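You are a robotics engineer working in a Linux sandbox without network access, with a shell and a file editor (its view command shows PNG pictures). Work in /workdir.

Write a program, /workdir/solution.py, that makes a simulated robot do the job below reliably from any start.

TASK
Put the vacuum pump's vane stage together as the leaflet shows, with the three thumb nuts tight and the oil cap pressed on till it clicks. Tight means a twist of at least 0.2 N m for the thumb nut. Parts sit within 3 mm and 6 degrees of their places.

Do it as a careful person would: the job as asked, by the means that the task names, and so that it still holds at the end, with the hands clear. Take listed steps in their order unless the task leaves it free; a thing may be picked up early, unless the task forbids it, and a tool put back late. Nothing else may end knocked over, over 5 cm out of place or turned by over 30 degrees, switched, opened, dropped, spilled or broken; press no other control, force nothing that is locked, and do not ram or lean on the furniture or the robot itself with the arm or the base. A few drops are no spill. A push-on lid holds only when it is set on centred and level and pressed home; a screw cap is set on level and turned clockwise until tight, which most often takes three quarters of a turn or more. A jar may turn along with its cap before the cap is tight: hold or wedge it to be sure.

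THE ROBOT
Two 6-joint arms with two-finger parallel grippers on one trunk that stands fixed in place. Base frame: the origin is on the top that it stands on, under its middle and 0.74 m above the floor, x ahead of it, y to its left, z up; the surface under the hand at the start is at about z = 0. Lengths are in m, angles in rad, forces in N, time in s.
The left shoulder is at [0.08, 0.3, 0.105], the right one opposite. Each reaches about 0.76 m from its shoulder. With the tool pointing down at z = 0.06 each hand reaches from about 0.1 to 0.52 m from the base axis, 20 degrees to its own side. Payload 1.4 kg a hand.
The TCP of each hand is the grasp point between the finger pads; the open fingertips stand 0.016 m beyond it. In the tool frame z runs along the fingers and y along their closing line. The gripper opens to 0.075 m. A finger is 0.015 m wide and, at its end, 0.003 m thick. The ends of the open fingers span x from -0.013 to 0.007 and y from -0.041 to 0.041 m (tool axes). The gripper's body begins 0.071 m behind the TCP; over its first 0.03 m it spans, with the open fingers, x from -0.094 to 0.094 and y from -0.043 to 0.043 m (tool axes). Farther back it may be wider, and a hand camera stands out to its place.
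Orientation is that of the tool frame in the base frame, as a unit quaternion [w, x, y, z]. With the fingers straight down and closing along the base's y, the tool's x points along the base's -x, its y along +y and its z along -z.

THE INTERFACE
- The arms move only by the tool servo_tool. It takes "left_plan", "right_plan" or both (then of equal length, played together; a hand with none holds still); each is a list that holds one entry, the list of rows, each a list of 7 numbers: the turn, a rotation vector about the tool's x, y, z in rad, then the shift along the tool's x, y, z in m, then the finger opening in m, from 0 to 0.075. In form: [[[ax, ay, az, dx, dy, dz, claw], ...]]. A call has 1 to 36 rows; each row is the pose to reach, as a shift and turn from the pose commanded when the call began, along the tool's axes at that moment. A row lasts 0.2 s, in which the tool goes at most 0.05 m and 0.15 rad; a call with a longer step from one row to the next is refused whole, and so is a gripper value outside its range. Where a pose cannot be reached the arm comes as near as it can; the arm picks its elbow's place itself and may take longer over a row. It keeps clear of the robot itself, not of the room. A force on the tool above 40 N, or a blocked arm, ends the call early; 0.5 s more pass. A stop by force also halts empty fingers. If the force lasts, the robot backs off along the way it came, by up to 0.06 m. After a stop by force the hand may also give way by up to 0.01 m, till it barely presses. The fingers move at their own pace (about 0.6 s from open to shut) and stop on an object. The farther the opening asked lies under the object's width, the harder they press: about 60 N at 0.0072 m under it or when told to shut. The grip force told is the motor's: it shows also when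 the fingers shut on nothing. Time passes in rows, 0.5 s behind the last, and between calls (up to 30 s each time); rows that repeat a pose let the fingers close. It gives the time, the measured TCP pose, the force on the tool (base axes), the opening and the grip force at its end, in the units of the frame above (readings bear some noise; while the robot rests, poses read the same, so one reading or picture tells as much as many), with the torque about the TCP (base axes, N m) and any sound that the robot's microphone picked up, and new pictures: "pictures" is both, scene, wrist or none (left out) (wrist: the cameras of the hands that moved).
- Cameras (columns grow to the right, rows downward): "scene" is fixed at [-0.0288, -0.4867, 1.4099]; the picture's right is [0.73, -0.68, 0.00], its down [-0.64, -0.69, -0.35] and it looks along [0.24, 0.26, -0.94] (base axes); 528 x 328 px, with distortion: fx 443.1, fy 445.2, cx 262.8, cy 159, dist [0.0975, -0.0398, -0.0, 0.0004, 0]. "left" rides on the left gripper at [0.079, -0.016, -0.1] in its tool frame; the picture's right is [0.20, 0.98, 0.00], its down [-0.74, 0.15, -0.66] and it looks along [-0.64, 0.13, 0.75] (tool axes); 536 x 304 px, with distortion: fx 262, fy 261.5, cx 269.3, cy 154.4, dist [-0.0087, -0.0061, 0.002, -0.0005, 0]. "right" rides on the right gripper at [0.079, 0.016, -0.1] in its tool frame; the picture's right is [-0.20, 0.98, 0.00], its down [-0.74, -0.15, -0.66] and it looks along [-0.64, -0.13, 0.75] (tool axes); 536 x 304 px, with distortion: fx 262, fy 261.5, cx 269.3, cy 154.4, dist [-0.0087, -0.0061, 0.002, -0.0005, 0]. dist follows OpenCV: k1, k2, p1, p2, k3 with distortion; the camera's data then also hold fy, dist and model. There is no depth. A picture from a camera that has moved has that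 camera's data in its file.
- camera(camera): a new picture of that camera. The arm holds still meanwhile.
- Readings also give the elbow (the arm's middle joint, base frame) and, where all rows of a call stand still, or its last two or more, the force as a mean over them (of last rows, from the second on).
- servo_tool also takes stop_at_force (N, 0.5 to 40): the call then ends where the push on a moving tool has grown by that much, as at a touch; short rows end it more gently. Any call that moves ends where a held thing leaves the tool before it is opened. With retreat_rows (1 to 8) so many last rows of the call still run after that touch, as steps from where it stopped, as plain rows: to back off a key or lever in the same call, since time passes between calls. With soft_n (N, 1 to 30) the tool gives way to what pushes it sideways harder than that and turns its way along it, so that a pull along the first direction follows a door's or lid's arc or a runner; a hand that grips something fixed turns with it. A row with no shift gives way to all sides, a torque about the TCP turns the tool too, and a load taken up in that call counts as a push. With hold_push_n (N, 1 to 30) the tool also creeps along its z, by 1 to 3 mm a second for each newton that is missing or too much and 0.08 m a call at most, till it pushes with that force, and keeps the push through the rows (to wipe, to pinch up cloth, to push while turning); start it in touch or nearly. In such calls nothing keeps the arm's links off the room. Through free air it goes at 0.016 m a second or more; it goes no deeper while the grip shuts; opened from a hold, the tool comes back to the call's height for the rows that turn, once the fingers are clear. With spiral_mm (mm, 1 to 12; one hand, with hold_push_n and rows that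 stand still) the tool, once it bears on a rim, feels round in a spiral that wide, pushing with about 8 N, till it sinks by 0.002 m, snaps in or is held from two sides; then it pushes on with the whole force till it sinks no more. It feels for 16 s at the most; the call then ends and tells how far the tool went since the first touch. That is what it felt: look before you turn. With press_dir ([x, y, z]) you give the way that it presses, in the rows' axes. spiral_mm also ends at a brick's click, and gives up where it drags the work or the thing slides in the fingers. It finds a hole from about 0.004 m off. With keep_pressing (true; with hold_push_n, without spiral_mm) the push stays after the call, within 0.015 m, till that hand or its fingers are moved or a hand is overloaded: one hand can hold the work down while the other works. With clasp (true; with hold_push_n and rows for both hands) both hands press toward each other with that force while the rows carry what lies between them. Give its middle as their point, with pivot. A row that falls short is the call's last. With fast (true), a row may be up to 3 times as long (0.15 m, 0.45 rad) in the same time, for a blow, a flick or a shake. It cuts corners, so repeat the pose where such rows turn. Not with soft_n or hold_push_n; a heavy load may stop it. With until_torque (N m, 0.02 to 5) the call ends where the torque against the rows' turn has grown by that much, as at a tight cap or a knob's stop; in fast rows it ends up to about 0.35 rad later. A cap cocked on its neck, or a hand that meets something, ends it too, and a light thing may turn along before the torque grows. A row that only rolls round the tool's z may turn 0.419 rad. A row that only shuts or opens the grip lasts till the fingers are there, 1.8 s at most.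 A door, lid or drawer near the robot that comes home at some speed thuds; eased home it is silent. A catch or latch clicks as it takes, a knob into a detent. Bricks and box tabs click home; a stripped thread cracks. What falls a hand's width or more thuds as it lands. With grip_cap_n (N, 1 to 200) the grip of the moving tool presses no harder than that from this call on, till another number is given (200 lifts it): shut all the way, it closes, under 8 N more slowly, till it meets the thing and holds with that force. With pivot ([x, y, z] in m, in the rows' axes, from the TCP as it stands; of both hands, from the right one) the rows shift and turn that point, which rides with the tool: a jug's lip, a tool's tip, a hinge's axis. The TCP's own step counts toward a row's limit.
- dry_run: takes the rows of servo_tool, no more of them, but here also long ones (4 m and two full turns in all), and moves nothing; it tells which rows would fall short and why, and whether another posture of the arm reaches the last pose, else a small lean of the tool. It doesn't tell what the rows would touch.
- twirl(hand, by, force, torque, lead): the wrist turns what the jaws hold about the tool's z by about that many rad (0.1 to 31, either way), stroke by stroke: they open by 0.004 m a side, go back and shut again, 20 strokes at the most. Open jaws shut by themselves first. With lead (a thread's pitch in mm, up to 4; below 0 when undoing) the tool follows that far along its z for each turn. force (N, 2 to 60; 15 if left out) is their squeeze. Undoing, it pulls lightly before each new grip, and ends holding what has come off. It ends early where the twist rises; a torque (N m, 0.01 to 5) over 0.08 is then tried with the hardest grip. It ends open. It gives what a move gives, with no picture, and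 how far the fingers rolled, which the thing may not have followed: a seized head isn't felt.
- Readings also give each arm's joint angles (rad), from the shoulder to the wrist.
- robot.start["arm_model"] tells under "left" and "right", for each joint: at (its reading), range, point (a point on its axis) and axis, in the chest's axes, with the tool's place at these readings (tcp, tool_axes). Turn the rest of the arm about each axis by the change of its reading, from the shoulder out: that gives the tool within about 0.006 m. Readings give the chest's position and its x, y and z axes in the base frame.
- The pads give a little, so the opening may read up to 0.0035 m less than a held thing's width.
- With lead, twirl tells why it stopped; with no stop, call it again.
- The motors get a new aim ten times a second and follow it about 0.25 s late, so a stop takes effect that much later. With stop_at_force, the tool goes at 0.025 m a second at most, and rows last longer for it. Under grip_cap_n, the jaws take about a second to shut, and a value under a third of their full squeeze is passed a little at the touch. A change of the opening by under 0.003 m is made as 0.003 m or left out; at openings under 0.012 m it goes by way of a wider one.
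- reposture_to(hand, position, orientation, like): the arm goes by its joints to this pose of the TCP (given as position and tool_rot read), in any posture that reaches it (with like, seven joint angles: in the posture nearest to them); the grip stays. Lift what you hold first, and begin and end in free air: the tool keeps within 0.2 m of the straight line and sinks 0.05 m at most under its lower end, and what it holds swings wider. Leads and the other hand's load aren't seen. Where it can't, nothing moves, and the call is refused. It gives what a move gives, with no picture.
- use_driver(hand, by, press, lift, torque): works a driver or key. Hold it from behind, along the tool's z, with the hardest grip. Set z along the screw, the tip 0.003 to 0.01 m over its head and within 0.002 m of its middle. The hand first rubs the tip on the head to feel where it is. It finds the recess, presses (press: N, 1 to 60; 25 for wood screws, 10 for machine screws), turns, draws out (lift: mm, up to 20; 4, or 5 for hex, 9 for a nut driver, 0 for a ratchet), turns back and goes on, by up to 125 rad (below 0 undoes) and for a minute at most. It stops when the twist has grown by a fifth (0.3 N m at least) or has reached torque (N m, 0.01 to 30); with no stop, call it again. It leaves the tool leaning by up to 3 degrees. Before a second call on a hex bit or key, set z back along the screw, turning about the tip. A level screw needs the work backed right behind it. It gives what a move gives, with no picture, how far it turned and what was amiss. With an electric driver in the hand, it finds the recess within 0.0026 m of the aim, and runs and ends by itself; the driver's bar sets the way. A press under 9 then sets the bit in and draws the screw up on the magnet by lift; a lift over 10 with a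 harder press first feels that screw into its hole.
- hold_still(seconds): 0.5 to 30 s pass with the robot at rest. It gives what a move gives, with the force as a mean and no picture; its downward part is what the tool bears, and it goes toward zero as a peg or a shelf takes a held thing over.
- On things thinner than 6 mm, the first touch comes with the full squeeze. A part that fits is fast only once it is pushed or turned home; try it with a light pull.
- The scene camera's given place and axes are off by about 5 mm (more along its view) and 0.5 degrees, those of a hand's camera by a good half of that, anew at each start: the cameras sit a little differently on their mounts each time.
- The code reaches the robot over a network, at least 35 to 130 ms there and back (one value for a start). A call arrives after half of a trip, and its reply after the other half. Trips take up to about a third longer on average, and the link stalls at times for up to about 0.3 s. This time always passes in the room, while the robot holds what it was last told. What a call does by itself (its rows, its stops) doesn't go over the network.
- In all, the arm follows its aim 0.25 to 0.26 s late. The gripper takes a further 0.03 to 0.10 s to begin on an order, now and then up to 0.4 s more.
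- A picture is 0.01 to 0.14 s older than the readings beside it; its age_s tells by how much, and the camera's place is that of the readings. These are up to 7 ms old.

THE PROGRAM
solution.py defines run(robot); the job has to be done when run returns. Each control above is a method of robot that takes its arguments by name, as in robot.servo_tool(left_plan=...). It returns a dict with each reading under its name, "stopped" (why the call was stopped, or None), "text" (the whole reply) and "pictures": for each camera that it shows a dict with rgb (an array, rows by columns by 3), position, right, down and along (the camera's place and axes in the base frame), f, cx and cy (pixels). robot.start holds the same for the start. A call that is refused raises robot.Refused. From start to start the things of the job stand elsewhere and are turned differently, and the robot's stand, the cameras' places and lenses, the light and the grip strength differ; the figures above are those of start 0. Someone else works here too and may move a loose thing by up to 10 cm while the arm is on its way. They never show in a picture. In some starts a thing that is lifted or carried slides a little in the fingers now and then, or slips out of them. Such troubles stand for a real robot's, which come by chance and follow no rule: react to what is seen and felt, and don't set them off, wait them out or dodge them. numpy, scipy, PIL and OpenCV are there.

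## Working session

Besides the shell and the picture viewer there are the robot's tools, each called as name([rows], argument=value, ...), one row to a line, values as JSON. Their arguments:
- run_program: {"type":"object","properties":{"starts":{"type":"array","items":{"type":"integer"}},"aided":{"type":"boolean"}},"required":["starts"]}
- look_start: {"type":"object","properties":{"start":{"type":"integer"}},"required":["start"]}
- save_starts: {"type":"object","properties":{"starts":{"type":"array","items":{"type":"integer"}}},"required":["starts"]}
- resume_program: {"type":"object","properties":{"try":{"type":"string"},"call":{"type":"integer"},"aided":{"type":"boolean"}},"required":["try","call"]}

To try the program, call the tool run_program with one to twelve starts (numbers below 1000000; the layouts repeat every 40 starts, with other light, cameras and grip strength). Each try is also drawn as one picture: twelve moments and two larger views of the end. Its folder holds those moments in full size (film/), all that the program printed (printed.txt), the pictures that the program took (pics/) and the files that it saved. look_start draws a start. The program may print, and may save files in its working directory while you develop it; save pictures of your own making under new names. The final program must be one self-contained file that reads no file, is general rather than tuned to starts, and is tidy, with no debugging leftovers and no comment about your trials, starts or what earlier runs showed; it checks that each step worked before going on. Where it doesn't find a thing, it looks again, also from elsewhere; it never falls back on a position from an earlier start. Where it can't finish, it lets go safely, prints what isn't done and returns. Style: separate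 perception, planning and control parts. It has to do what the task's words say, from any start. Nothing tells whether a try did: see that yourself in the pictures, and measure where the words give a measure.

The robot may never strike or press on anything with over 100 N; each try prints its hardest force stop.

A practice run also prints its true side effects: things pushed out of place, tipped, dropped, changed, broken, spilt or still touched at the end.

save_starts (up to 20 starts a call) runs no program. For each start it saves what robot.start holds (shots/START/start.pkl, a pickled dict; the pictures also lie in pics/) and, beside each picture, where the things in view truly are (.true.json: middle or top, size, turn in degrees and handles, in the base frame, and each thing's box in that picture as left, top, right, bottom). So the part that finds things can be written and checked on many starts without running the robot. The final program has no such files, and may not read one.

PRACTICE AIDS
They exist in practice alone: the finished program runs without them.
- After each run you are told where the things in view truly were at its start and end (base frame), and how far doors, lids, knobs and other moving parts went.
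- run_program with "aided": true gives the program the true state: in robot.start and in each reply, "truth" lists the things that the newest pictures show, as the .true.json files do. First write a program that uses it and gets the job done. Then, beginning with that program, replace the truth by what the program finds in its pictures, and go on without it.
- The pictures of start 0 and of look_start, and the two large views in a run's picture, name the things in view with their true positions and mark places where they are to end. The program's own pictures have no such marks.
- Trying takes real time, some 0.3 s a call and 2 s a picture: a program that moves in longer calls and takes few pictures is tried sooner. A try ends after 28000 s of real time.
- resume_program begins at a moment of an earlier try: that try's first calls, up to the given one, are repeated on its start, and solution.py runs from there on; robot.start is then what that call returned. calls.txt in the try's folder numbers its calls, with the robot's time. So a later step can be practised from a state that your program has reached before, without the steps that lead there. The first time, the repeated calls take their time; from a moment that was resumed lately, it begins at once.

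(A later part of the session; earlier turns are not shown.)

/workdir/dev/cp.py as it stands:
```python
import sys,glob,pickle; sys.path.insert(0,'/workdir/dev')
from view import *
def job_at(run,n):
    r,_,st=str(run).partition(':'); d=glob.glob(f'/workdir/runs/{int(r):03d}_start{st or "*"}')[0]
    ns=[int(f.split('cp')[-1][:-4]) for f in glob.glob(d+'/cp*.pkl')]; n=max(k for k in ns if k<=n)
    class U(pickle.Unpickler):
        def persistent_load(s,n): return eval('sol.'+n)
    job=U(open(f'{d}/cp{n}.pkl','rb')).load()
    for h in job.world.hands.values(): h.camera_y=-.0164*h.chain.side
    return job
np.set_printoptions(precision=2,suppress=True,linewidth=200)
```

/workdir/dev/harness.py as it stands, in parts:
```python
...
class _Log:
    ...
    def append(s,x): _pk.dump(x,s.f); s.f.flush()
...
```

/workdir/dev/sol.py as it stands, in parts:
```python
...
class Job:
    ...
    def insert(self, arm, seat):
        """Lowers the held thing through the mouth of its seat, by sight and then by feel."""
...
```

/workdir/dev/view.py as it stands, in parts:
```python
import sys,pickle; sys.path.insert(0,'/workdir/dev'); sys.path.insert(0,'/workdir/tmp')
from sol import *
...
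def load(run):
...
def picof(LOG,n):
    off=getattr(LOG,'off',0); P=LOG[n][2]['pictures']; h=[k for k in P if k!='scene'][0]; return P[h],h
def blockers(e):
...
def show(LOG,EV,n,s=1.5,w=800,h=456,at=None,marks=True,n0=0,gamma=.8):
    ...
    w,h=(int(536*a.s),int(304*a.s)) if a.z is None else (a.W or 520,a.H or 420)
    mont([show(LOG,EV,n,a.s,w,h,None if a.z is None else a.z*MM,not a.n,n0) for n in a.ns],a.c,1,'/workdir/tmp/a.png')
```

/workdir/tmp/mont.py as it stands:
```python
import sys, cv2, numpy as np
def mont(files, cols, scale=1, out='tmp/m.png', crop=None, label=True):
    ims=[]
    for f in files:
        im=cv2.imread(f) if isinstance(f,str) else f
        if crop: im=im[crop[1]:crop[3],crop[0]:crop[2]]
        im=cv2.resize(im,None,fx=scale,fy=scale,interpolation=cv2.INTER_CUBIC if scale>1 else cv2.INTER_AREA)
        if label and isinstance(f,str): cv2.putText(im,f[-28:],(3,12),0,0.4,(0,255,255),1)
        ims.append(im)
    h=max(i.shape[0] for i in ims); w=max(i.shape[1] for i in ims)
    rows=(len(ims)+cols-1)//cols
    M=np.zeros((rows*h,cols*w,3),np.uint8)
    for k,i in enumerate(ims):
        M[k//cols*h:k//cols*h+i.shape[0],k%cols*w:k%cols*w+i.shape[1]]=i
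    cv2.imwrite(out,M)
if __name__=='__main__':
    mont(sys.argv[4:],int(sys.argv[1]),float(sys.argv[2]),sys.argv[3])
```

run_program(starts=[31,35,36,37,38,1], aided=true)

```text
start 31: the program ran to its end; ended at 409 s after 143 calls; force stops 0; side effects: none; picture: runs/032_start31/film.png
truly, at the start (base frame, m): dowel pin middle [0.38, 0.332, 0.021], turned -90.0 degrees; dowel pin middle [0.38, 0.288, 0.021], turned -90.0 degrees; slotted rotor middle [0.503, 0.083, 0.014], turned -21.0 degrees; stator ring middle [0.202, 0.247, 0.014], turned 98.0 degrees; vane middle [0.23, -0.183, 0.018], turned 0.0 degrees; vane middle [0.23, -0.221, 0.018], turned 0.0 degrees; vane middle [0.23, -0.259, 0.018], turned 0.0 degrees; vane middle [0.23, -0.297, 0.018], turned 0.0 degrees; end cover middle [0.239, -0.397, 0.016], turned -62.0 degrees; thumb nut middle [0.079, -0.065, 0.011], turned -99.0 degrees; thumb nut middle [0.285, 0.147, 0.011], turned 69.0 degrees; thumb nut middle [0.195, -0.049, 0.011], turned -39.0 degrees; oil cap middle [0.116, 0.02, 0.008], turned 13.0 degrees; leaflet middle [0.621, -0.185, 0.133], turned -93.0 degrees; oil can middle [0.66, 0.5, 0.093], turned -75.0 degrees; parts bin middle [0.62, -0.58, 0.063], turned -92.0 degrees
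truly, at the end (base frame, m): dowel pin middle [0.367, 0.327, 0.018], turned 85.0 degrees; slotted rotor middle [0.503, 0.083, 0.014], turned -21.0 degrees; stator ring middle [0.202, 0.247, 0.014], turned 98.0 degrees; vane middle [0.23, -0.183, 0.018], turned 0.0 degrees; vane middle [0.23, -0.221, 0.018], turned 0.0 degrees; vane middle [0.23, -0.259, 0.018], turned 0.0 degrees; vane middle [0.23, -0.297, 0.018], turned 0.0 degrees; end cover middle [0.239, -0.397, 0.016], turned -62.0 degrees; thumb nut middle [0.079, -0.065, 0.011], turned -99.0 degrees; thumb nut middle [0.285, 0.147, 0.011], turned 69.0 degrees; thumb nut middle [0.195, -0.049, 0.011], turned -39.0 degrees; oil cap middle [0.116, 0.02, 0.008], turned 13.0 degrees
dowel pin: it slipped out of the fingers
dowel pin: it is not where it seemed to be
dowel pin: it is not where it seemed to be
dowel pin: it is not where it seemed to be
dowel pin: it is not where it seemed to be
dowel pin: it is not where it seemed to be
dowel pin: there is no free way for the arm
dowel pin: there is no free way for the arm
dowel pin: there is no free way for the arm
dowel pin: there is no free way for the arm
dowel pin: there is no free way for the arm
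dowel pin: there is no free way for the arm
dowel pin: there is no free way for the arm
^^^^^^^^^^^^^^^^^^^^^^^^
  File "solution.py", line 1795, in persist
    raise Impasse(f"{name}: giving up")
<run_path>.Impasse: dowel pin: giving up

Not done: 1 x dowel pin, 1 x rotor, 1 x stator ring, 4 x vane, 1 x end cover, 3 x thumb nut, 1 x oil cap.

start 35: the program ran to its end; ended at 2258 s after 998 calls; force stops 1, the hardest at 40 N; side effects: pump bench oil can was pushed out of place; picture: runs/032_start35/film.png
truly, at the start (base frame, m): dowel pin middle [0.38, 0.332, 0.021], turned -90.0 degrees; dowel pin middle [0.38, 0.288, 0.021], turned -90.0 degrees; slotted rotor middle [0.544, 0.236, 0.014], turned -137.0 degrees; stator ring middle [0.297, 0.193, 0.014], turned -118.0 degrees; end cover middle [0.374, -0.196, 0.016], turned 175.0 degrees; thumb nut middle [0.42, -0.347, 0.011], turned -107.0 degrees; thumb nut middle [0.176, -0.015, 0.011], turned -143.0 degrees; oil cap middle [0.108, 0.161, 0.008], turned 164.0 degrees; leaflet middle [0.579, -0.196, 0.133], turned -85.0 degrees; oil can middle [0.66, 0.5, 0.093], turned -75.0 degrees; parts bin middle [0.62, -0.58, 0.063], turned -92.0 degrees
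truly, at the end (base frame, m): stator ring middle [0.309, 0.0, 0.066], turned -90.0 degrees; end cover middle [0.295, -0.008, 0.095], turned 150.0 degrees; thumb nut middle [0.347, 0.0, 0.099], turned 126.0 degrees; thumb nut middle [0.277, 0.041, 0.099], turned 174.0 degrees; thumb nut middle [0.277, -0.041, 0.099], turned 9.0 degrees; oil cap middle [0.3, 0.001, 0.11], turned 7.0 degrees
dowel pin: it slipped out of the fingers
dowel pin: it is not where it seemed to be
dowel pin: it is not where it seemed to be
dowel pin: it is not where it seemed to be
dowel pin: it is not where it seemed to be
dowel pin: it is not where it seemed to be
dowel pin: the fingers do not get to it
rotor: it slipped out of the fingers
vane: it slipped out of the fingers
vane: the fingers missed it
vane: it is not where it seemed to be
end cover: it slipped out of the fingers
thumb nut: it slipped out of the fingers
oil cap: it slipped out of the fingers
The vane stage is together, the nuts are tight and the cap is on.

start 36: the program ran to its end; ended at 839 s after 323 calls; force stops 0; side effects: none; picture: runs/032_start36/film.png
truly, at the start (base frame, m): dowel pin middle [0.38, 0.282, 0.021], turned -90.0 degrees; dowel pin middle [0.38, 0.238, 0.021], turned -90.0 degrees; slotted rotor middle [0.41, 0.173, 0.014], turned 42.0 degrees; stator ring middle [0.167, 0.129, 0.014], turned -105.0 degrees; end cover middle [0.426, -0.38, 0.016], turned 175.0 degrees; thumb nut middle [0.461, 0.097, 0.011], turned 19.0 degrees; thumb nut middle [0.434, -0.056, 0.011], turned 123.0 degrees; thumb nut middle [0.326, -0.208, 0.011], turned 25.0 degrees; oil cap middle [0.275, 0.125, 0.008], turned 109.0 degrees; leaflet middle [0.608, -0.322, 0.133], turned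 -89.0 degrees; oil can middle [0.66, 0.45, 0.093], turned -75.0 degrees; parts bin middle [0.62, -0.63, 0.063], turned -92.0 degrees
truly, at the end (base frame, m): slotted rotor middle [0.382, 0.093, 0.026], turned 65.0 degrees; stator ring middle [0.167, 0.129, 0.014], turned -105.0 degrees; end cover middle [0.426, -0.38, 0.016], turned 175.0 degrees; thumb nut middle [0.461, 0.097, 0.011], turned 19.0 degrees; thumb nut middle [0.434, -0.056, 0.011], turned 123.0 degrees; thumb nut middle [0.326, -0.208, 0.011], turned 25.0 degrees; oil cap middle [0.274, 0.117, 0.008], turned 111.0 degrees; leaflet middle [0.608, -0.322, 0.133], turned -89.0 degrees
dowel pin: it slipped out of the fingers
dowel pin: it does not go in
dowel pin: the hand does not get over it
dowel pin: it is not where it seemed to be
rotor: it slipped out of the fingers
ile "solution.py", line 1906, in search
    raise Impasse("found no " + ", no ".join(kind.name for kind in kinds))
<run_path>.Impasse: found no rotor

Not done: 1 x rotor, 1 x stator ring, 4 x vane, 1 x end cover, 3 x thumb nut, 1 x oil cap.

start 37: the program ran to its end; ended at 496 s after 206 calls; force stops 0; side effects: pump bench parts bin tipped; pump bench parts bin was pushed out of place; pump bench parts bin was dropped, not set down; picture: runs/032_start37/film.png
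truly, at the start (base frame, m): dowel pin middle [0.38, 0.332, 0.021], turned -90.0 degrees; dowel pin middle [0.38, 0.288, 0.021], turned -90.0 degrees; slotted rotor middle [0.223, 0.32, 0.014], turned 93.0 degrees; stator ring middle [0.209, 0.182, 0.014], turned 74.0 degrees; end cover middle [0.321, -0.265, 0.016], turned -155.0 degrees; thumb nut middle [0.366, -0.146, 0.011], turned 159.0 degrees; thumb nut middle [0.443, -0.247, 0.011], turned -148.0 degrees; thumb nut middle [0.134, -0.196, 0.011], turned 64.0 degrees; oil cap middle [0.39, -0.088, 0.008], turned -163.0 degrees; leaflet middle [0.618, -0.247, 0.133], turned -97.0 degrees; oil can middle [0.66, 0.5, 0.093], turned -75.0 degrees; parts bin middle [0.62, -0.58, 0.063], turned -92.0 degrees
truly, at the end (base frame, m): dowel pin middle [0.437, 0.274, 0.004], turned 173.0 degrees; slotted rotor middle [0.223, 0.32, 0.014], turned 93.0 degrees; stator ring middle [0.209, 0.182, 0.014], turned 74.0 degrees; vane middle [0.23, -0.183, 0.018], turned 0.0 degrees; vane middle [0.23, -0.221, 0.018], turned 0.0 degrees; vane middle [0.23, -0.259, 0.018], turned 0.0 degrees; vane middle [0.23, -0.297, 0.018], turned 0.0 degrees; end cover middle [0.321, -0.265, 0.016], turned -155.0 degrees; thumb nut middle [0.366, -0.146, 0.011], turned 159.0 degrees; thumb nut middle [0.443, -0.247, 0.011], turned -148.0 degrees; thumb nut middle [0.134, -0.196, 0.011], turned 64.0 degrees; oil cap middle [0.39, -0.088, 0.008], turned -163.0 degrees
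dowel pin: it slipped out of the fingers
dowel pin: no grip on it is left to try
dowel pin: there is no way to grip it
dowel pin: it is not where it seemed to be
dowel pin: no grip on it is left to try
dowel pin: it is not where it seemed to be
dowel pin: it is not where it seemed to be
dowel pin: it is not where it seemed to be
dowel pin: it is not where it seemed to be
dowel pin: it is not where it seemed to be
dowel pin: it is not where it seemed to be
dowel pin: it is not where it seemed to be
dowel pin: it is not where it seemed to be
^^^^^^^^^^^^^^^^^^^^^^^^
  File "solution.py", line 1795, in persist
    raise Impasse(f"{name}: giving up")
<run_path>.Impasse: dowel pin: giving up

Not done: 1 x dowel pin, 1 x rotor, 1 x stator ring, 4 x vane, 1 x end cover, 3 x thumb nut, 1 x oil cap.

start 38: the program ran to its end; ended at 1720 s after 683 calls; force stops 0; side effects: none; picture: runs/032_start38/film.png
truly, at the start (base frame, m): dowel pin middle [0.38, 0.232, 0.021], turned -90.0 degrees; dowel pin middle [0.38, 0.188, 0.021], turned -90.0 degrees; slotted rotor middle [0.155, 0.148, 0.014], turned -131.0 degrees; stator ring middle [0.421, 0.051, 0.014], turned 0.0 degrees; vane middle [0.23, -0.283, 0.018], turned 0.0 degrees; vane middle [0.23, -0.321, 0.018], turned 0.0 degrees; vane middle [0.23, -0.359, 0.018], turned 0.0 degrees; vane middle [0.23, -0.397, 0.018], turned 0.0 degrees; end cover middle [0.368, -0.35, 0.016], turned -84.0 degrees; thumb nut middle [0.351, -0.238, 0.011], turned -43.0 degrees; thumb nut middle [0.444, -0.183, 0.011], turned 130.0 degrees; thumb nut middle [0.411, -0.126, 0.011], turned -135.0 degrees; oil cap middle [0.174, 0.076, 0.008], turned -86.0 degrees; leaflet middle [0.601, -0.323, 0.133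], turned -91.0 degrees; oil can middle [0.66, 0.4, 0.093], turned -75.0 degrees
truly, at the end (base frame, m): stator ring middle [0.309, -0.099, 0.066], turned -90.0 degrees; end cover middle [0.295, -0.091, 0.096], turned 30.0 degrees; thumb nut middle [0.277, -0.141, 0.099], turned 57.0 degrees; thumb nut middle [0.277, -0.059, 0.099], turned 147.0 degrees; thumb nut middle [0.347, -0.1, 0.099], turned 142.0 degrees; oil cap middle [0.3, -0.1, 0.11], turned 125.0 degrees; leaflet middle [0.602, -0.323, 0.133], turned -91.0 degrees
dowel pin: it slipped out of the fingers
rotor: it slipped out of the fingers
vane: it slipped out of the fingers
end cover: it slipped out of the fingers
thumb nut: it slipped out of the fingers
oil cap: it slipped out of the fingers
The vane stage is together, the nuts are tight and the cap is on.

start 1: the program ran to its end; ended at 1867 s after 804 calls; force stops 0; side effects: none; picture: runs/032_start1/film.png
truly, at the start (base frame, m): dowel pin middle [0.38, 0.132, 0.021], turned -90.0 degrees; slotted rotor middle [0.568, -0.001, 0.014], turned -143.0 degrees; stator ring middle [0.266, 0.148, 0.014], turned -156.0 degrees; vane middle [0.23, -0.383, 0.018], turned 0.0 degrees; vane middle [0.23, -0.421, 0.018], turned 0.0 degrees; vane middle [0.23, -0.459, 0.018], turned 0.0 degrees; vane middle [0.23, -0.497, 0.018], turned 0.0 degrees; end cover middle [0.342, -0.426, 0.016], turned 174.0 degrees; thumb nut middle [0.092, -0.459, 0.011], turned 121.0 degrees; thumb nut middle [0.192, -0.133, 0.011], turned -104.0 degrees; thumb nut middle [0.36, -0.008, 0.011], turned 19.0 degrees; oil cap middle [0.297, -0.055, 0.008], turned 24.0 degrees; oil can middle [0.66, 0.3, 0.093], turned -75.0 degrees
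truly, at the end (base frame, m): stator ring middle [0.309, -0.2, 0.066], turned -90.0 degrees; end cover middle [0.295, -0.208, 0.096], turned 150.0 degrees; thumb nut middle [0.277, -0.159, 0.099], turned 91.0 degrees; thumb nut middle [0.277, -0.241, 0.099], turned 95.0 degrees; thumb nut middle [0.347, -0.2, 0.099], turned -143.0 degrees; oil cap middle [0.3, -0.199, 0.11], turned 131.0 degrees; leaflet middle [0.58, -0.357, 0.133], turned -101.0 degrees
dowel pin: it slipped out of the fingers
dowel pin: it is not where it seemed to be
rotor: it slipped out of the fingers
vane: it slipped out of the fingers
end cover: it slipped out of the fingers
thumb nut: it slipped out of the fingers
oil cap: it slipped out of the fingers
The vane stage is together, the nuts are tight and the cap is on.
```

```bash
cd /workdir; for s in 31 35 36 37 38 1; do echo "== $s"; awk '/FORCED DROP/{p=1} p' runs/032_start$s/trace.txt | grep -e FORCED -e TRUTH -e "] found" -e TROUBLE -e "cap end" -e "DONE dowel" -e "passed its limit" | grep -v -e "slipped" -e "not where" -e "no free way" | sed -E 's/dowel pin/pin/; s/  */ /g' | cut -c1-125 | head -40; done
```

```text
== 31
[37] FORCED DROP pin 5 [379.97 271.16 119.97]
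[39] TRUTH [([0.367, 0.327, 0.018], 90, 85.0), ([0.38, 0.288, 0.021], 0, -80.0)]
[42] found pin 0.79 66 [ 18. 279.5 3.9] [-1. 0.06 -0. ] -93
[60] DONE pin
[63] found pin 0.84 38 [193.1 -43.4 37.9] [-0.02 -0.01 1. ] 0
[69] found pin 0.81 68 [ 207.6 -290.2 16.5] [-0.03 -1. -0. ] -2
[77] found pin 0.73 116 [ 1.8 -293.1 3.9] [-0.99 0.13 -0. ] -98
[83] found pin 0.79 46 [186.5 -52.9 37.9] [-0.08 0.02 1. ] 0
[88] found pin 0.71 44 [378.3 313.2 19.6] [-0.99 -0.09 0.1 ] -85
[105] found pin 0.72 62 [393.7 317.7 30.2] [ 0. -0.03 1. ] 0
[125] found pin 0.88 40 [390.4 317.5 30.8] [-0.03 -0.05 1. ] 0
[134] found pin 0.78 44 [258.5 213. 4.2] [-0.06 -1. 0.01] -4
[140] found pin 0.71 54 [-11. -73.7 3.9] [ 0.16 -0.99 -0. ] 9
== 35
[37] FORCED DROP pin 1 [382.23 270.17 82.8 ]
[39] TRUTH [([0.38, 0.332, 0.021], 0, -90.0), ([0.418, 0.295, 0.004], 90, -101.0)]
[48] found pin 0.72 50 [242.4 86.2 3.9] [-1. -0. 0.] -90
[70] DONE pin
[82] found pin 0.88 32 [363.6 332.7 21. ] [0.01 0. 1. ] 1
[84] found pin 0.7 56 [369.9 331.3 20.8] [0.02 0.01 1. ] 1
[101] found pin 0.74 34 [442.4 724.9 3.9] [ 0.01 -1. 0. ] 1
[116] found pin 0.72 70 [728. 520.5 3.9] [-0.22 -0.98 0. ] -13
[126] found pin 0.77 98 [582.7 684.2 16.1] [0. 0. 1.] 0
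[146] found pin 0.85 36 [364.4 348.5 21. ] [-0. 0.02 1. ] 1
[154] found pin 0.72 138 [402.3 294.4 11.5] [-0.99 0.14 0.06] -98
[217] servo_tool left rows 23 t 561.0 gap 0.005 F [3.8, -5.3, 3.8] M [0.84, 0.73, 0.25] stopped in row 23 (left hand): the fo
[223] TROUBLE the fingers do not get to it
[255] DONE pin
[264] FORCED DROP rotor 1 [528.6 213.2 86.92]
[266] TRUTH [([0.555, 0.235, 0.014], 0, -137.0)]
[268] found rotor 0.86 434 [543.9 244.8 13.9] [-0. -0. 1.] 45
[316] FORCED DROP vane 3 [ 278.43 -122.5 124.73]
[318] TRUTH [([0.365, -0.144, 0.008], 90, 1.0), ([0.23, -0.221, 0.018], 0, 0.0), ([0.23, -0.259, 0.018], 0, 0.0), ([0.23, -0.
[321] found vane 0.91 100 [ 363.4 -139.6 7.1] [-1. -0.02 0.02] 2
[374] TROUBLE the fingers missed it
[381] found vane 0.97 142 [ 376. -133.9 2.7] [-1. -0.06 -0.01] -85
[418] FORCED DROP end cover 3 [ 367.95 -138.66 140.03]
[420] TRUTH [([0.375, -0.17, 0.016], 0, 174.0)]
[423] found end cover 0.87 596 [ 384.5 -150.9 15.5] [-0. 0. 1.] 25
[445] FORCED DROP thumb nut 1 [190.43 -7.7 84.41]
[447] TRUTH [([0.42, -0.347, 0.011], 0, -107.0), ([0.176, -0.014, 0.011], 0, -143.0), ([0.313, -0.34, 0.011], 0, -82.0)]
[450] found thumb nut 0.91 156 [170.8 -14.7 11. ] [0. 0. 1.] 0
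[950] cap end 0.99 166 164
[959] FORCED DROP oil cap 5 [165.44 118.13 121.44]
[961] TRUTH [([0.133, 0.103, 0.011], 90, 157.0)]
[966] found oil cap 0.76 106 [125.1 103.2 11. ] [-0.36 -0.93 -0. ] -21
[969] cap end -0.54 31 58
== 36
[26] FORCED DROP pin 4 [385.83 177.05 148.9 ]
[28] TRUTH [([0.286, 0.134, 0.004], 90, 38.0), ([0.38, 0.238, 0.021], 0, -90.0)]
[31] found pin 0.71 90 [293.3 129.3 3.9] [-0.58 0.81 -0. ] -144
[50] DONE pin
[115] TROUBLE it does not go in
[167] TROUBLE the hand does not get over it
[191] found pin 0.86 98 [452.2 29.2 3.9] [-0.15 -0.99 -0. ] -9
[214] DONE pin
[224] FORCED DROP rotor 4 [382.86 61.44 167.59]
[226] TRUTH [([0.382, 0.093, 0.026], 90, 65.0)]
== 37
[39] FORCED DROP pin 2 [386.77 287.6 115.13]
[41] TRUTH [([0.437, 0.274, 0.004], 90, 173.0), ([0.38, 0.288, 0.021], 0, -90.0)]
[52] found pin 0.87 34 [378. 337.1 30.7] [0.01 0.01 1. ] 0
[54] found pin 0.7 60 [385.6 331. 20.9] [ 0.01 -0.07 1. ] 0
[73] DONE pin
[88] TROUBLE no grip on it is left to try
[92] TROUBLE there is no way to grip it
[106] found pin 0.89 34 [378.1 290.3 30.7] [-0. 0.01 1. ] 0
[116] found pin 0.76 42 [375.8 301.5 20.9] [-0. 0. 1.] 0
[118] found pin 0.71 62 [383.8 285.9 21. ] [ 0.02 -0.02 1. ] 0
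[135] TROUBLE no grip on it is left to try
[149] found pin 0.83 32 [350.1 -9.8 56. ] [-0.11 0.99 0.02] -173
[166] found pin 0.71 120 [362.3 -67.3 4. ] [ 0.05 -1. 0. ] 3
[171] found pin 0.75 38 [237.2 -41.8 54.6] [ 0.03 -1. -0.03] 2
[174] found pin 0.78 70 [ 221.6 -285.9 17.3] [ 0.01 -1. 0.03] 1
[183] found pin 0.75 82 [ 498.7 -418.8 3.5] [-0.03 -1. -0.04] -2
[191] found pin 0.79 48 [ 555.2 -685.2 3.9] [-0.01 -1. -0. ] 0
[197] found pin 0.74 60 [ 591.3 -809.6 3.9] [-0.47 0.88 -0. ] -152
[203] found pin 0.73 56 [ 701.7 -838.6 3.9] [-0.87 0.48 -0. ] -119
== 38
[25] FORCED DROP pin 1 [378.22 168.55 72.93]
[27] TRUTH [([0.38, 0.232, 0.021], 0, -90.0), ([0.325, 0.188, 0.004], 90, -82.0)]
[30] found pin 0.72 92 [310. 192.5 3.9] [-0.99 -0.15 -0. ] -81
[50] DONE pin
[95] DONE pin
[102] FORCED DROP rotor 4 [188. 101.49 119.49]
[104] TRUTH [([0.135, 0.106, 0.014], 0, -146.0)]
[108] found rotor 0.84 478 [124.8 107.8 14. ] [ 0. -0. 1.] 36
[149] FORCED DROP vane 2 [ 261.69 -376.86 117.15]
[151] TRUTH [([0.23, -0.283, 0.018], 0, 0.0), ([0.23, -0.321, 0.018], 0, 0.0), ([0.23, -0.359, 0.018], 0, 0.0), ([0.31, -0.41
[154] found vane 0.93 128 [ 311.4 -404.8 2.8] [-0.88 0.48 -0. ] -119
[254] FORCED DROP end cover 3 [ 368.12 -307.17 102.15]
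[256] TRUTH [([0.372, -0.332, 0.016], 0, -78.0)]
[259] found end cover 0.8 678 [ 356.5 -317.5 15.5] [0. 0. 1.] 133
[281] FORCED DROP thumb nut 5 [ 356.28 -155.37 159.18]
[283] TRUTH [([0.496, -0.17, 0.012], 67, -142.0), ([0.444, -0.183, 0.011], 0, 129.0), ([0.411, -0.126, 0.011], 0, -135.0)]
[286] found thumb nut 0.79 182 [ 493.4 -157.1 9.5] [-0.64 0.66 0.41] -138
[617] cap end 0.96 189 186
[627] FORCED DROP oil cap 4 [240.28 3.55 148.64]
[629] TRUTH [([0.221, 0.026, 0.008], 180, 20.0)]
[632] found oil cap 0.91 84 [211.3 32.4 8. ] [ 0. 0. -1.] -19
[634] cap end -0.89 108 177
== 1
[33] FORCED DROP pin 4 [372.94 -26.27 129.85]
[35] TRUTH [([0.38, 0.132, 0.021], 0, -90.0), ([0.384, -0.008, 0.004], 90, -4.0)]
[38] found pin 0.71 70 [ 342.2 -118.4 23.6] [ 0.04 -0.01 1. ] 0
[57] found pin 0.74 56 [346.3 -26.2 38. ] [ 0.01 -0. 1. ] 0
[59] found pin 0.76 102 [373.3 -14.4 3.9] [ 0.07 1. -0. ] 176
[81] DONE pin
[122] DONE pin
[133] FORCED DROP rotor 2 [529.78 -52.68 126.71]
[135] TRUTH [([0.56, 0.003, 0.014], 0, -144.0)]
[138] found rotor 0.77 410 [551.7 -6.7 14. ] [-0. 0. 1.] 35
[175] FORCED DROP vane 4 [ 299.9 -365.67 133.54]
[177] TRUTH [([0.23, -0.383, 0.018], 0, 0.0), ([0.23, -0.421, 0.018], 0, 0.0), ([0.274, -0.453, 0.003], 90, -7.0), ([0.23, -0
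[182] found vane 0.94 84 [ 253.8 -460.4 2.8] [-0.16 -0.99 -0. ] -9
[287] FORCED DROP end cover 4 [ 347.51 -326.74 154.45]
[289] TRUTH [([0.357, -0.365, 0.016], 0, 172.0)]
[292] found end cover 0.8 702 [ 349.2 -359.4 15.5] [0. 0. 1.] 21
[316] FORCED DROP thumb nut 4 [ 212.37 -125.46 104.6 ]
[318] TRUTH [([0.236, -0.086, 0.011], 180, 62.0), ([0.36, -0.008, 0.011], 0, 19.0)]
[321] found thumb nut 0.78 202 [223.5 -89.8 11. ] [ 0. 0. -1.] -69
[738] cap end 0.96 144 143
[745] FORCED DROP oil cap 2 [308.2 -85.24 109.98]
[747] TRUTH [([0.29, -0.069, 0.011], 90, -38.0)]
[750] found oil cap 0.85 72 [277.3 -74.3 11. ] [-0.62 -0.78 0. ] -38
```

```bash
cd /workdir; sed -n 215,353p src/30_perception.py; grep -h -A12 -e '"oil can"' -e 'parts bin' shots/*/*scene*.true.json shots/*/pics/*scene*.true.json 2>/dev/null | tr -d ' \n' | grep -o -e '"name":"[a-z]*\(oilcan\|partsbin\)"[^}]*' | head -3 | cut -c1-300
```

```text
            box = np.ones((2 * int(blur / 1.5) + 1,) * 2)
            maps = np.array([cv2.GaussianBlur(cv2.dilate(m, box), (0, 0), 0.7 * blur) for m in self.maps[None]])
            maps[:, [0, self.size[1] - 1]] = maps[:, :, [0, -1]] = 0.15
            self.maps[blur] = maps
        return self.maps[blur]

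    def edge_score(self, uv, normals, blur):
        """The mean of the edge maps over the last axis of the points."""
        direction = np.round(np.arctan2(normals[..., 1], normals[..., 0]) * 8 / np.pi).astype(int) % 8
        u, v = (np.clip(uv[..., k] + 0.5, 0, self.size[k] - 1).astype(int) for k in (0, 1))
        return self.edge_maps(blur)[direction, v, u].mean(-1)


class Outline:
    """The edges of a shape that a picture should show when the shape has the pose T in the camera.
    Blockers are other shapes with their poses in the camera."""

    def __init__(self, picture, shape, T, blockers=(), most=700):
        self.picture = picture
        eye = inverse(T)[:3, 3]
        points, tangents = shape.edges(eye)
        seen = apply(T, points)
        uv = picture.project(seen)
        length = norm(picture.project(seen + MM * tangents @ T[:3, :3].T) - uv) * (seen[:, 2] > 0.03) * picture.shows(uv)
        self.spacing = max(2.0, length.sum() / most)
        chosen = np.flatnonzero(np.diff(np.floor(np.cumsum(length) / self.spacing), prepend=0))
        chosen = chosen[~shape.hides(points[chosen], eye, -0.2 * MM)]
        for other, pose_of_other in blockers:
            into = inverse(pose_of_other)
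            chosen = chosen[~other.hides(apply(into, seen[chosen]), into[:3, 3], 0.7 * MM)]
        self.points, self.tangents = points[chosen], tangents[chosen]
        self.length = len(chosen) * self.spacing

    def at(self, T):
        """Pixels, unit normals, and how the pixels move with a small twist of the shape."""
        seen = apply(T, self.points)
        depth = np.maximum(seen[:, 2], 0.02)
        lens = np.zeros((len(seen), 2, 3))
        lens[:, 0, 0] = lens[:, 1, 1] = 1
        lens[:, :, 2] = -seen[:, :2] / depth[:, None]
        by_shift = (lens * self.picture.focal[:, None] / depth[:, None, None]) @ T[:3, :3]
        along = unit(np.einsum("nij,nj->ni", by_shift, self.tangents))
        by_turn = np.cross(self.points[:, None], by_shift)
        return self.picture.project(seen), np.c_[along[:, 1], -along[:, 0]], np.concatenate([by_turn, by_shift], 2)

    def search(self, T, cov, count=3):
        """The few poses, within the spread cov about T, that lay the outline best on edges."""
        uv, normals, J = (a[::max(1, len(self.points) // 160)] for a in self.at(T))
        root = np.linalg.cholesky(cov + 1e-12 * np.eye(6))
        _, pixels, ways = np.linalg.svd(np.einsum("ni,nij->nj", normals, J @ root) / np.sqrt(len(uv)), full_matrices=False)
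        step = 1.5
        while np.prod(2 * np.floor(3.2 * pixels / step) + 1) > 60000:
            step *= 1.1
        axes = [np.arange(-n, n + 1) * step / max(p, 1e-9) for p, n in zip(pixels, np.floor(3.2 * pixels / step))]
        grid = np.stack(np.meshgrid(*axes), -1).reshape(-1, len(axes))
        grid = grid[norm(grid) < 3.5]
        twists = grid @ ways @ root.T
        score = np.concatenate([self.picture.edge_score(uv + np.tensordot(twists[batch], J, (1, 2)), normals, round(step / 1.5))
                                for batch in batches(len(grid), 500)]) * (1 - 0.012 * norm(grid) ** 2)
        found, least = [], 0.85 * score.max()
        while len(found) < count and score.max() >= least:
            best = score.argmax()
            found.append(T @ twist(twists[best]))
            score[norm((grid - grid[best]) * pixels) < 1.6 * step] = -1
        return found

    def refine(self, T, prior, cov, reaches):
        """Pulls the outline onto the edges nearby; the prior pose holds it with the spread cov."""
        stiffness = np.linalg.inv(cov + 1e-12 * np.eye(6))
        for reach in reaches:
            uv, normals, J = self.at(T)
            offsets, weights = self.picture.nearest_edges(uv, normals, reach)
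            J = np.einsum("ni,nij->nj", normals, J)
            step = np.zeros(6)
            for _ in range(2):
                robust = weights / (1 + ((offsets - J @ step) / (0.3 * reach)) ** 2)
                information = J.T @ (J * robust[:, None]) * self.spacing
                pull = J.T @ (robust * offsets) * self.spacing
                step = np.linalg.solve(information + stiffness, pull + stiffness @ untwist(inverse(T) @ prior))
            T = T @ twist(step)
        support = np.mean(np.minimum(1.5 * weights, 1) * np.exp(-0.5 * ((offsets - J @ step) / 0.6) ** 2))
        return Sighting(T, information, pull - information @ step, support, self.length)


class Sighting:
    """A pose fitted to a picture: how well it is pinned down, and what share of the outline agrees."""

    def __init__(self, T, information, pull, support, length):
        soften = np.linalg.inv(np.eye(6) + information * spread(0.06, 0.06, 0.08, 0.08) ** 2)
        self.T, self.information, self.pull = T, soften @ information, soften @ pull
        self.support, self.length = support, length

    def surprise(self, prior, cov):
        """How badly this disagrees with a prior pose of the spread cov (a chi-square)."""
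        miss = untwist(inverse(prior) @ self.T)
        return miss @ np.linalg.solve(np.eye(6) + self.information @ cov, self.information @ miss)


def fit_shape(picture, shape, prior, cov, blockers=()):
    """Fits a shape to a picture near its expected pose in the camera; None if it is out of sight."""
    outline = Outline(picture, shape, prior, blockers)
    if outline.length < 24:
        return None
    tries = [outline.refine(T, prior, cov, (3, 2)) for T in outline.search(prior, cov)]
    best = max(tries, key=lambda t: t.support - t.surprise(prior, cov) / outline.length)
    outline = Outline(picture, shape, best.T, blockers)
    return outline.refine(best.T, prior, cov, (2, 1.5, 1.5)) if outline.length >= 24 else None


def room_in_view(points):
    """How far points (in the frame of a hand's camera) lie inside the part of its view that the
    shut fingers leave free."""
    x, y, z = np.moveaxis(points, -1, 0)
    past_fingers = np.maximum(0.85 * abs(x) - 0.53 * (y + 0.2 * z), -y - 0.2 * z)
    return np.minimum.reduce([z - abs(x), y + 0.58 * z, 0.4 * z - y, past_fingers])


def scan(picture, camera, shape, rest, places, yaws, count):
    """The few placements of a resting shape that lay its upper edges best on edges of the picture."""
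    eye = apply(inverse(rest), 10 * Z[None])[0]
    points, tangents = shape.edges(eye)
    upper = np.flatnonzero(~shape.hides(points + 3 * MM * unit(eye), eye, 0.1 * MM))
    upper = upper[np.argsort(np.arange(len(upper)) * 0.618 % 1)]
    into, turns = inverse(camera), spin(Z, yaws) @ rest
    offsets = (apply(turns, points[upper]) @ into[:3, :3].T).astype(np.float32)
    ways = (tangents[upper] @ np.swapaxes(into[:3, :3] @ turns[:, :3, :3], 1, 2)).astype(np.float32)
    origins = apply(into, places).astype(np.float32)
    place, yaw = np.divmod(np.arange(len(places) * len(yaws), dtype=np.int32), len(yaws))
    for used, kept in ((6, 60000), (20, 4000), (150, 1000)):
        scores = []
        for batch in batches(len(place), 40000 // used):
            seen, way = origins[place[batch], None] + offsets[yaw[batch], :used], ways[yaw[batch], :used]
            along = way[..., :2] * seen[..., 2:] - seen[..., :2] * way[..., 2:]
            scores.append(picture.edge_score(picture.project(seen), along[..., ::-1] * np.float32([1, -1]), 2))
        score = np.concatenate(scores)
        best = np.flatnonzero(score >= np.quantile(score, max(0.0, 1 - kept / len(score))))
        best = best[np.argsort(-score[best])]
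        place, yaw = place[best], yaw[best]
    found = []
"name":"oilcan","centre":[0.66,0.4,0.093],"size":[0.186,0.078,0.186],"yaw":-75.0,"tilt":0,"foot_top_z":[0.0,0.186],"handles":[[0.684,0.312,0.06]],"box":[236,-12,263,24]
"name":"oilcan","centre":[0.66,0.3,0.093],"size":[0.186,0.078,0.186],"yaw":-75.0,"tilt":0,"foot_top_z":[0.0,0.186],"handles":[[0.684,0.212,0.06]],"box":[6,78,93,121]
"name":"oilcan","centre":[0.66,0.5,0.093],"size":[0.186,0.078,0.186],"yaw":-75.0,"tilt":0,"foot_top_z":[0.0,0.186],"handles":[[0.684,0.412,0.06]],"box":[125,-13,164,22]
```

```bash
cd /workdir; python dev/view.py 32:37 42 -n -s 1.4 -c 1 >/dev/null 2>&1; python - <<'E'
import sys; sys.path.insert(0,'/workdir/dev')
from view import *
ims=[]
for st,ns in ((37,(42,44)),(35,(42,154)),(36,(31,191)),(38,(30,)),(1,(38,59))):
    LOG,EV=load(f'32:{st}')
    for n in ns:
        while not (isinstance(LOG[n][2],dict) and [k for k in (LOG[n][2].get('pictures') or {}) if k!='scene']): n+=1
        im=show(LOG,EV,n,1.1,590,334,marks=False); cv2.putText(im,str(st),(60,16),0,.55,(255,0,0),2); ims.append(im)
mont(ims,3,1,'/workdir/tmp/a.png')
E
```

```text
(no output)
```

View /workdir/tmp/a.png

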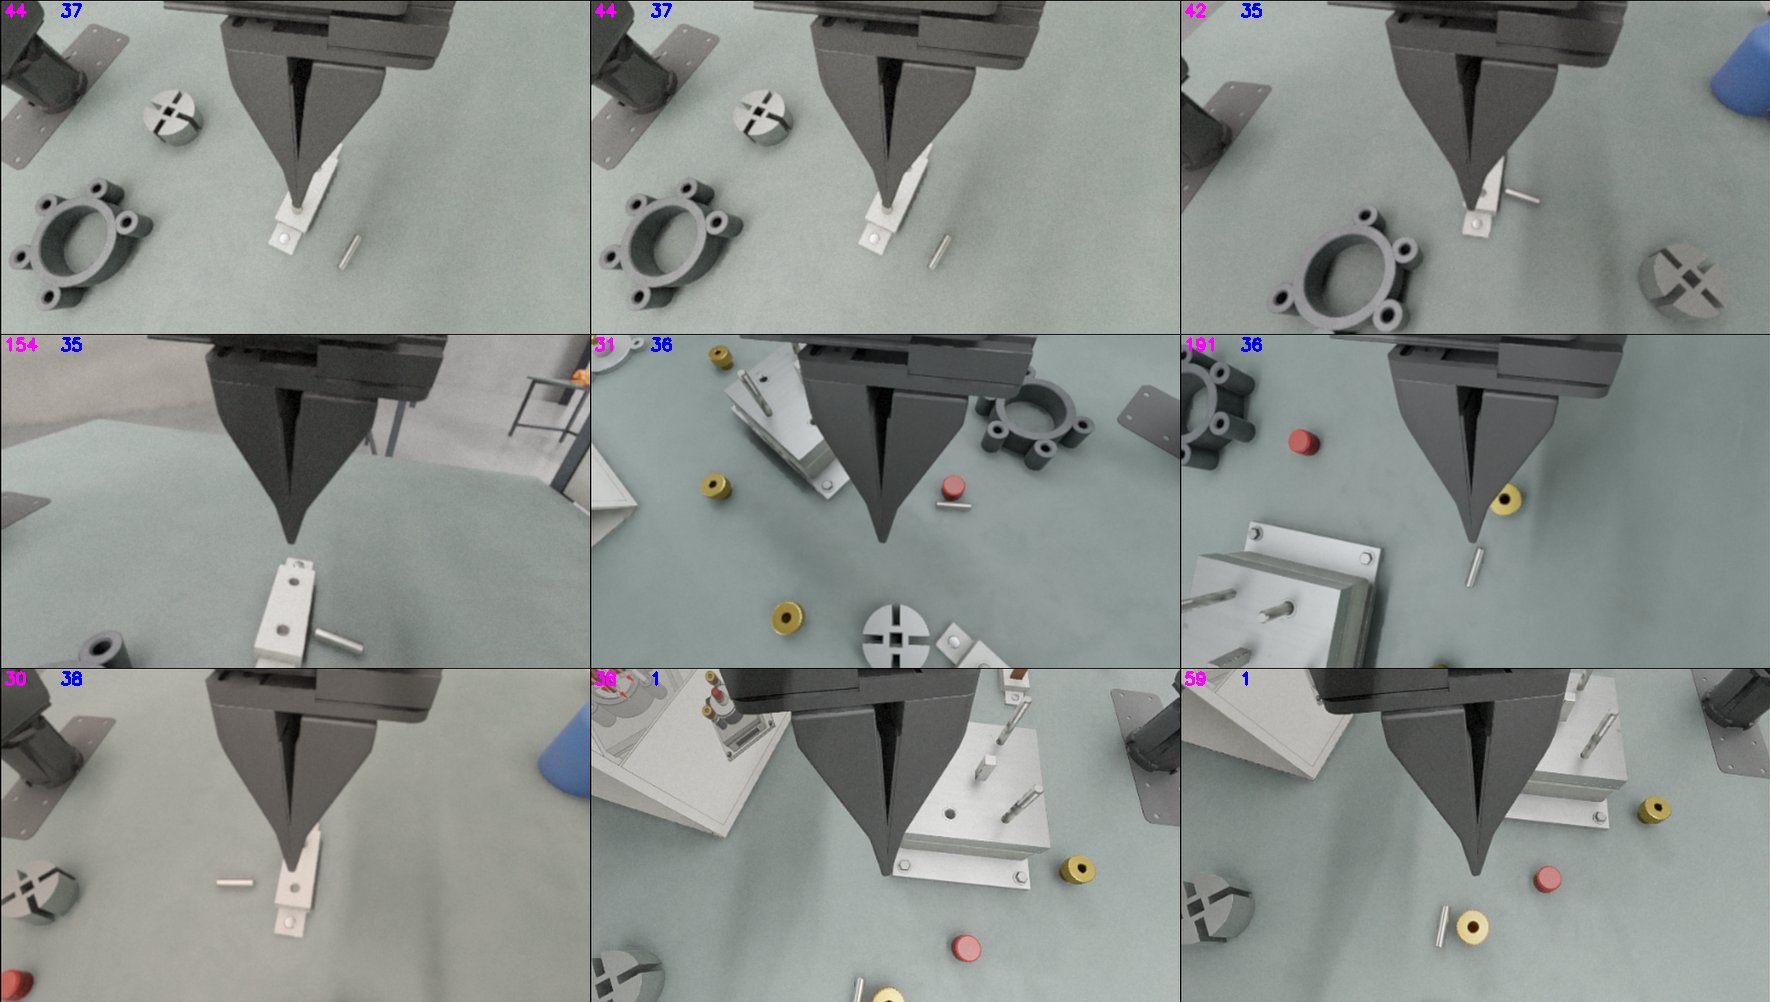

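```bash
cd /workdir; tail -12 src/30_perception.py | head -14; cat > tmp/pinv.py <<'E'
import sys; sys.path.insert(0,'/workdir/dev')
from cp import *
def crop(st,n,u,v,s=7):
    LOG,EV=load(f'32:{st}')
    p,h=picof(LOG,n); c=np.array([268,152])-(np.array([u,v])-[295,167])/1.1
    M=np.array([[-s,0,140+c[0]*s],[0,-s,140+c[1]*s]],float)
    im=cv2.warpAffine(p['rgb'][:,:,::-1].copy(),M,(280,280),flags=cv2.INTER_LANCZOS4)
    cv2.putText(im,f"{st}:{n}",(4,16),0,.5,(255,0,255),1); return im
mont([crop(*a) for a in ((37,44,350,251),(35,42,342,195),(36,31,363,171),(36,191,295,233),(38,30,235,215),(1,59,262,258))],6,1,'/workdir/tmp/a.png')
E
python tmp/pinv.py
```

```text
            scores.append(picture.edge_score(picture.project(seen), along[..., ::-1] * np.float32([1, -1]), 2))
        score = np.concatenate(scores)
        best = np.flatnonzero(score >= np.quantile(score, max(0.0, 1 - kept / len(score))))
        best = best[np.argsort(-score[best])]
        place, yaw = place[best], yaw[best]
    found = []
    while len(found) < count and len(place):
        found.append(shift(places[place[0]]) @ turns[yaw[0]])
        turned = abs((yaws[yaw] - yaws[yaw[0]] + np.pi) % (2 * np.pi) - np.pi)
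        other = (norm(places[place] - places[place[0]]) > 0.008 + 0.1 * shape.radius) | (turned > 0.4)
        place, yaw = place[other], yaw[other]
    return found
```

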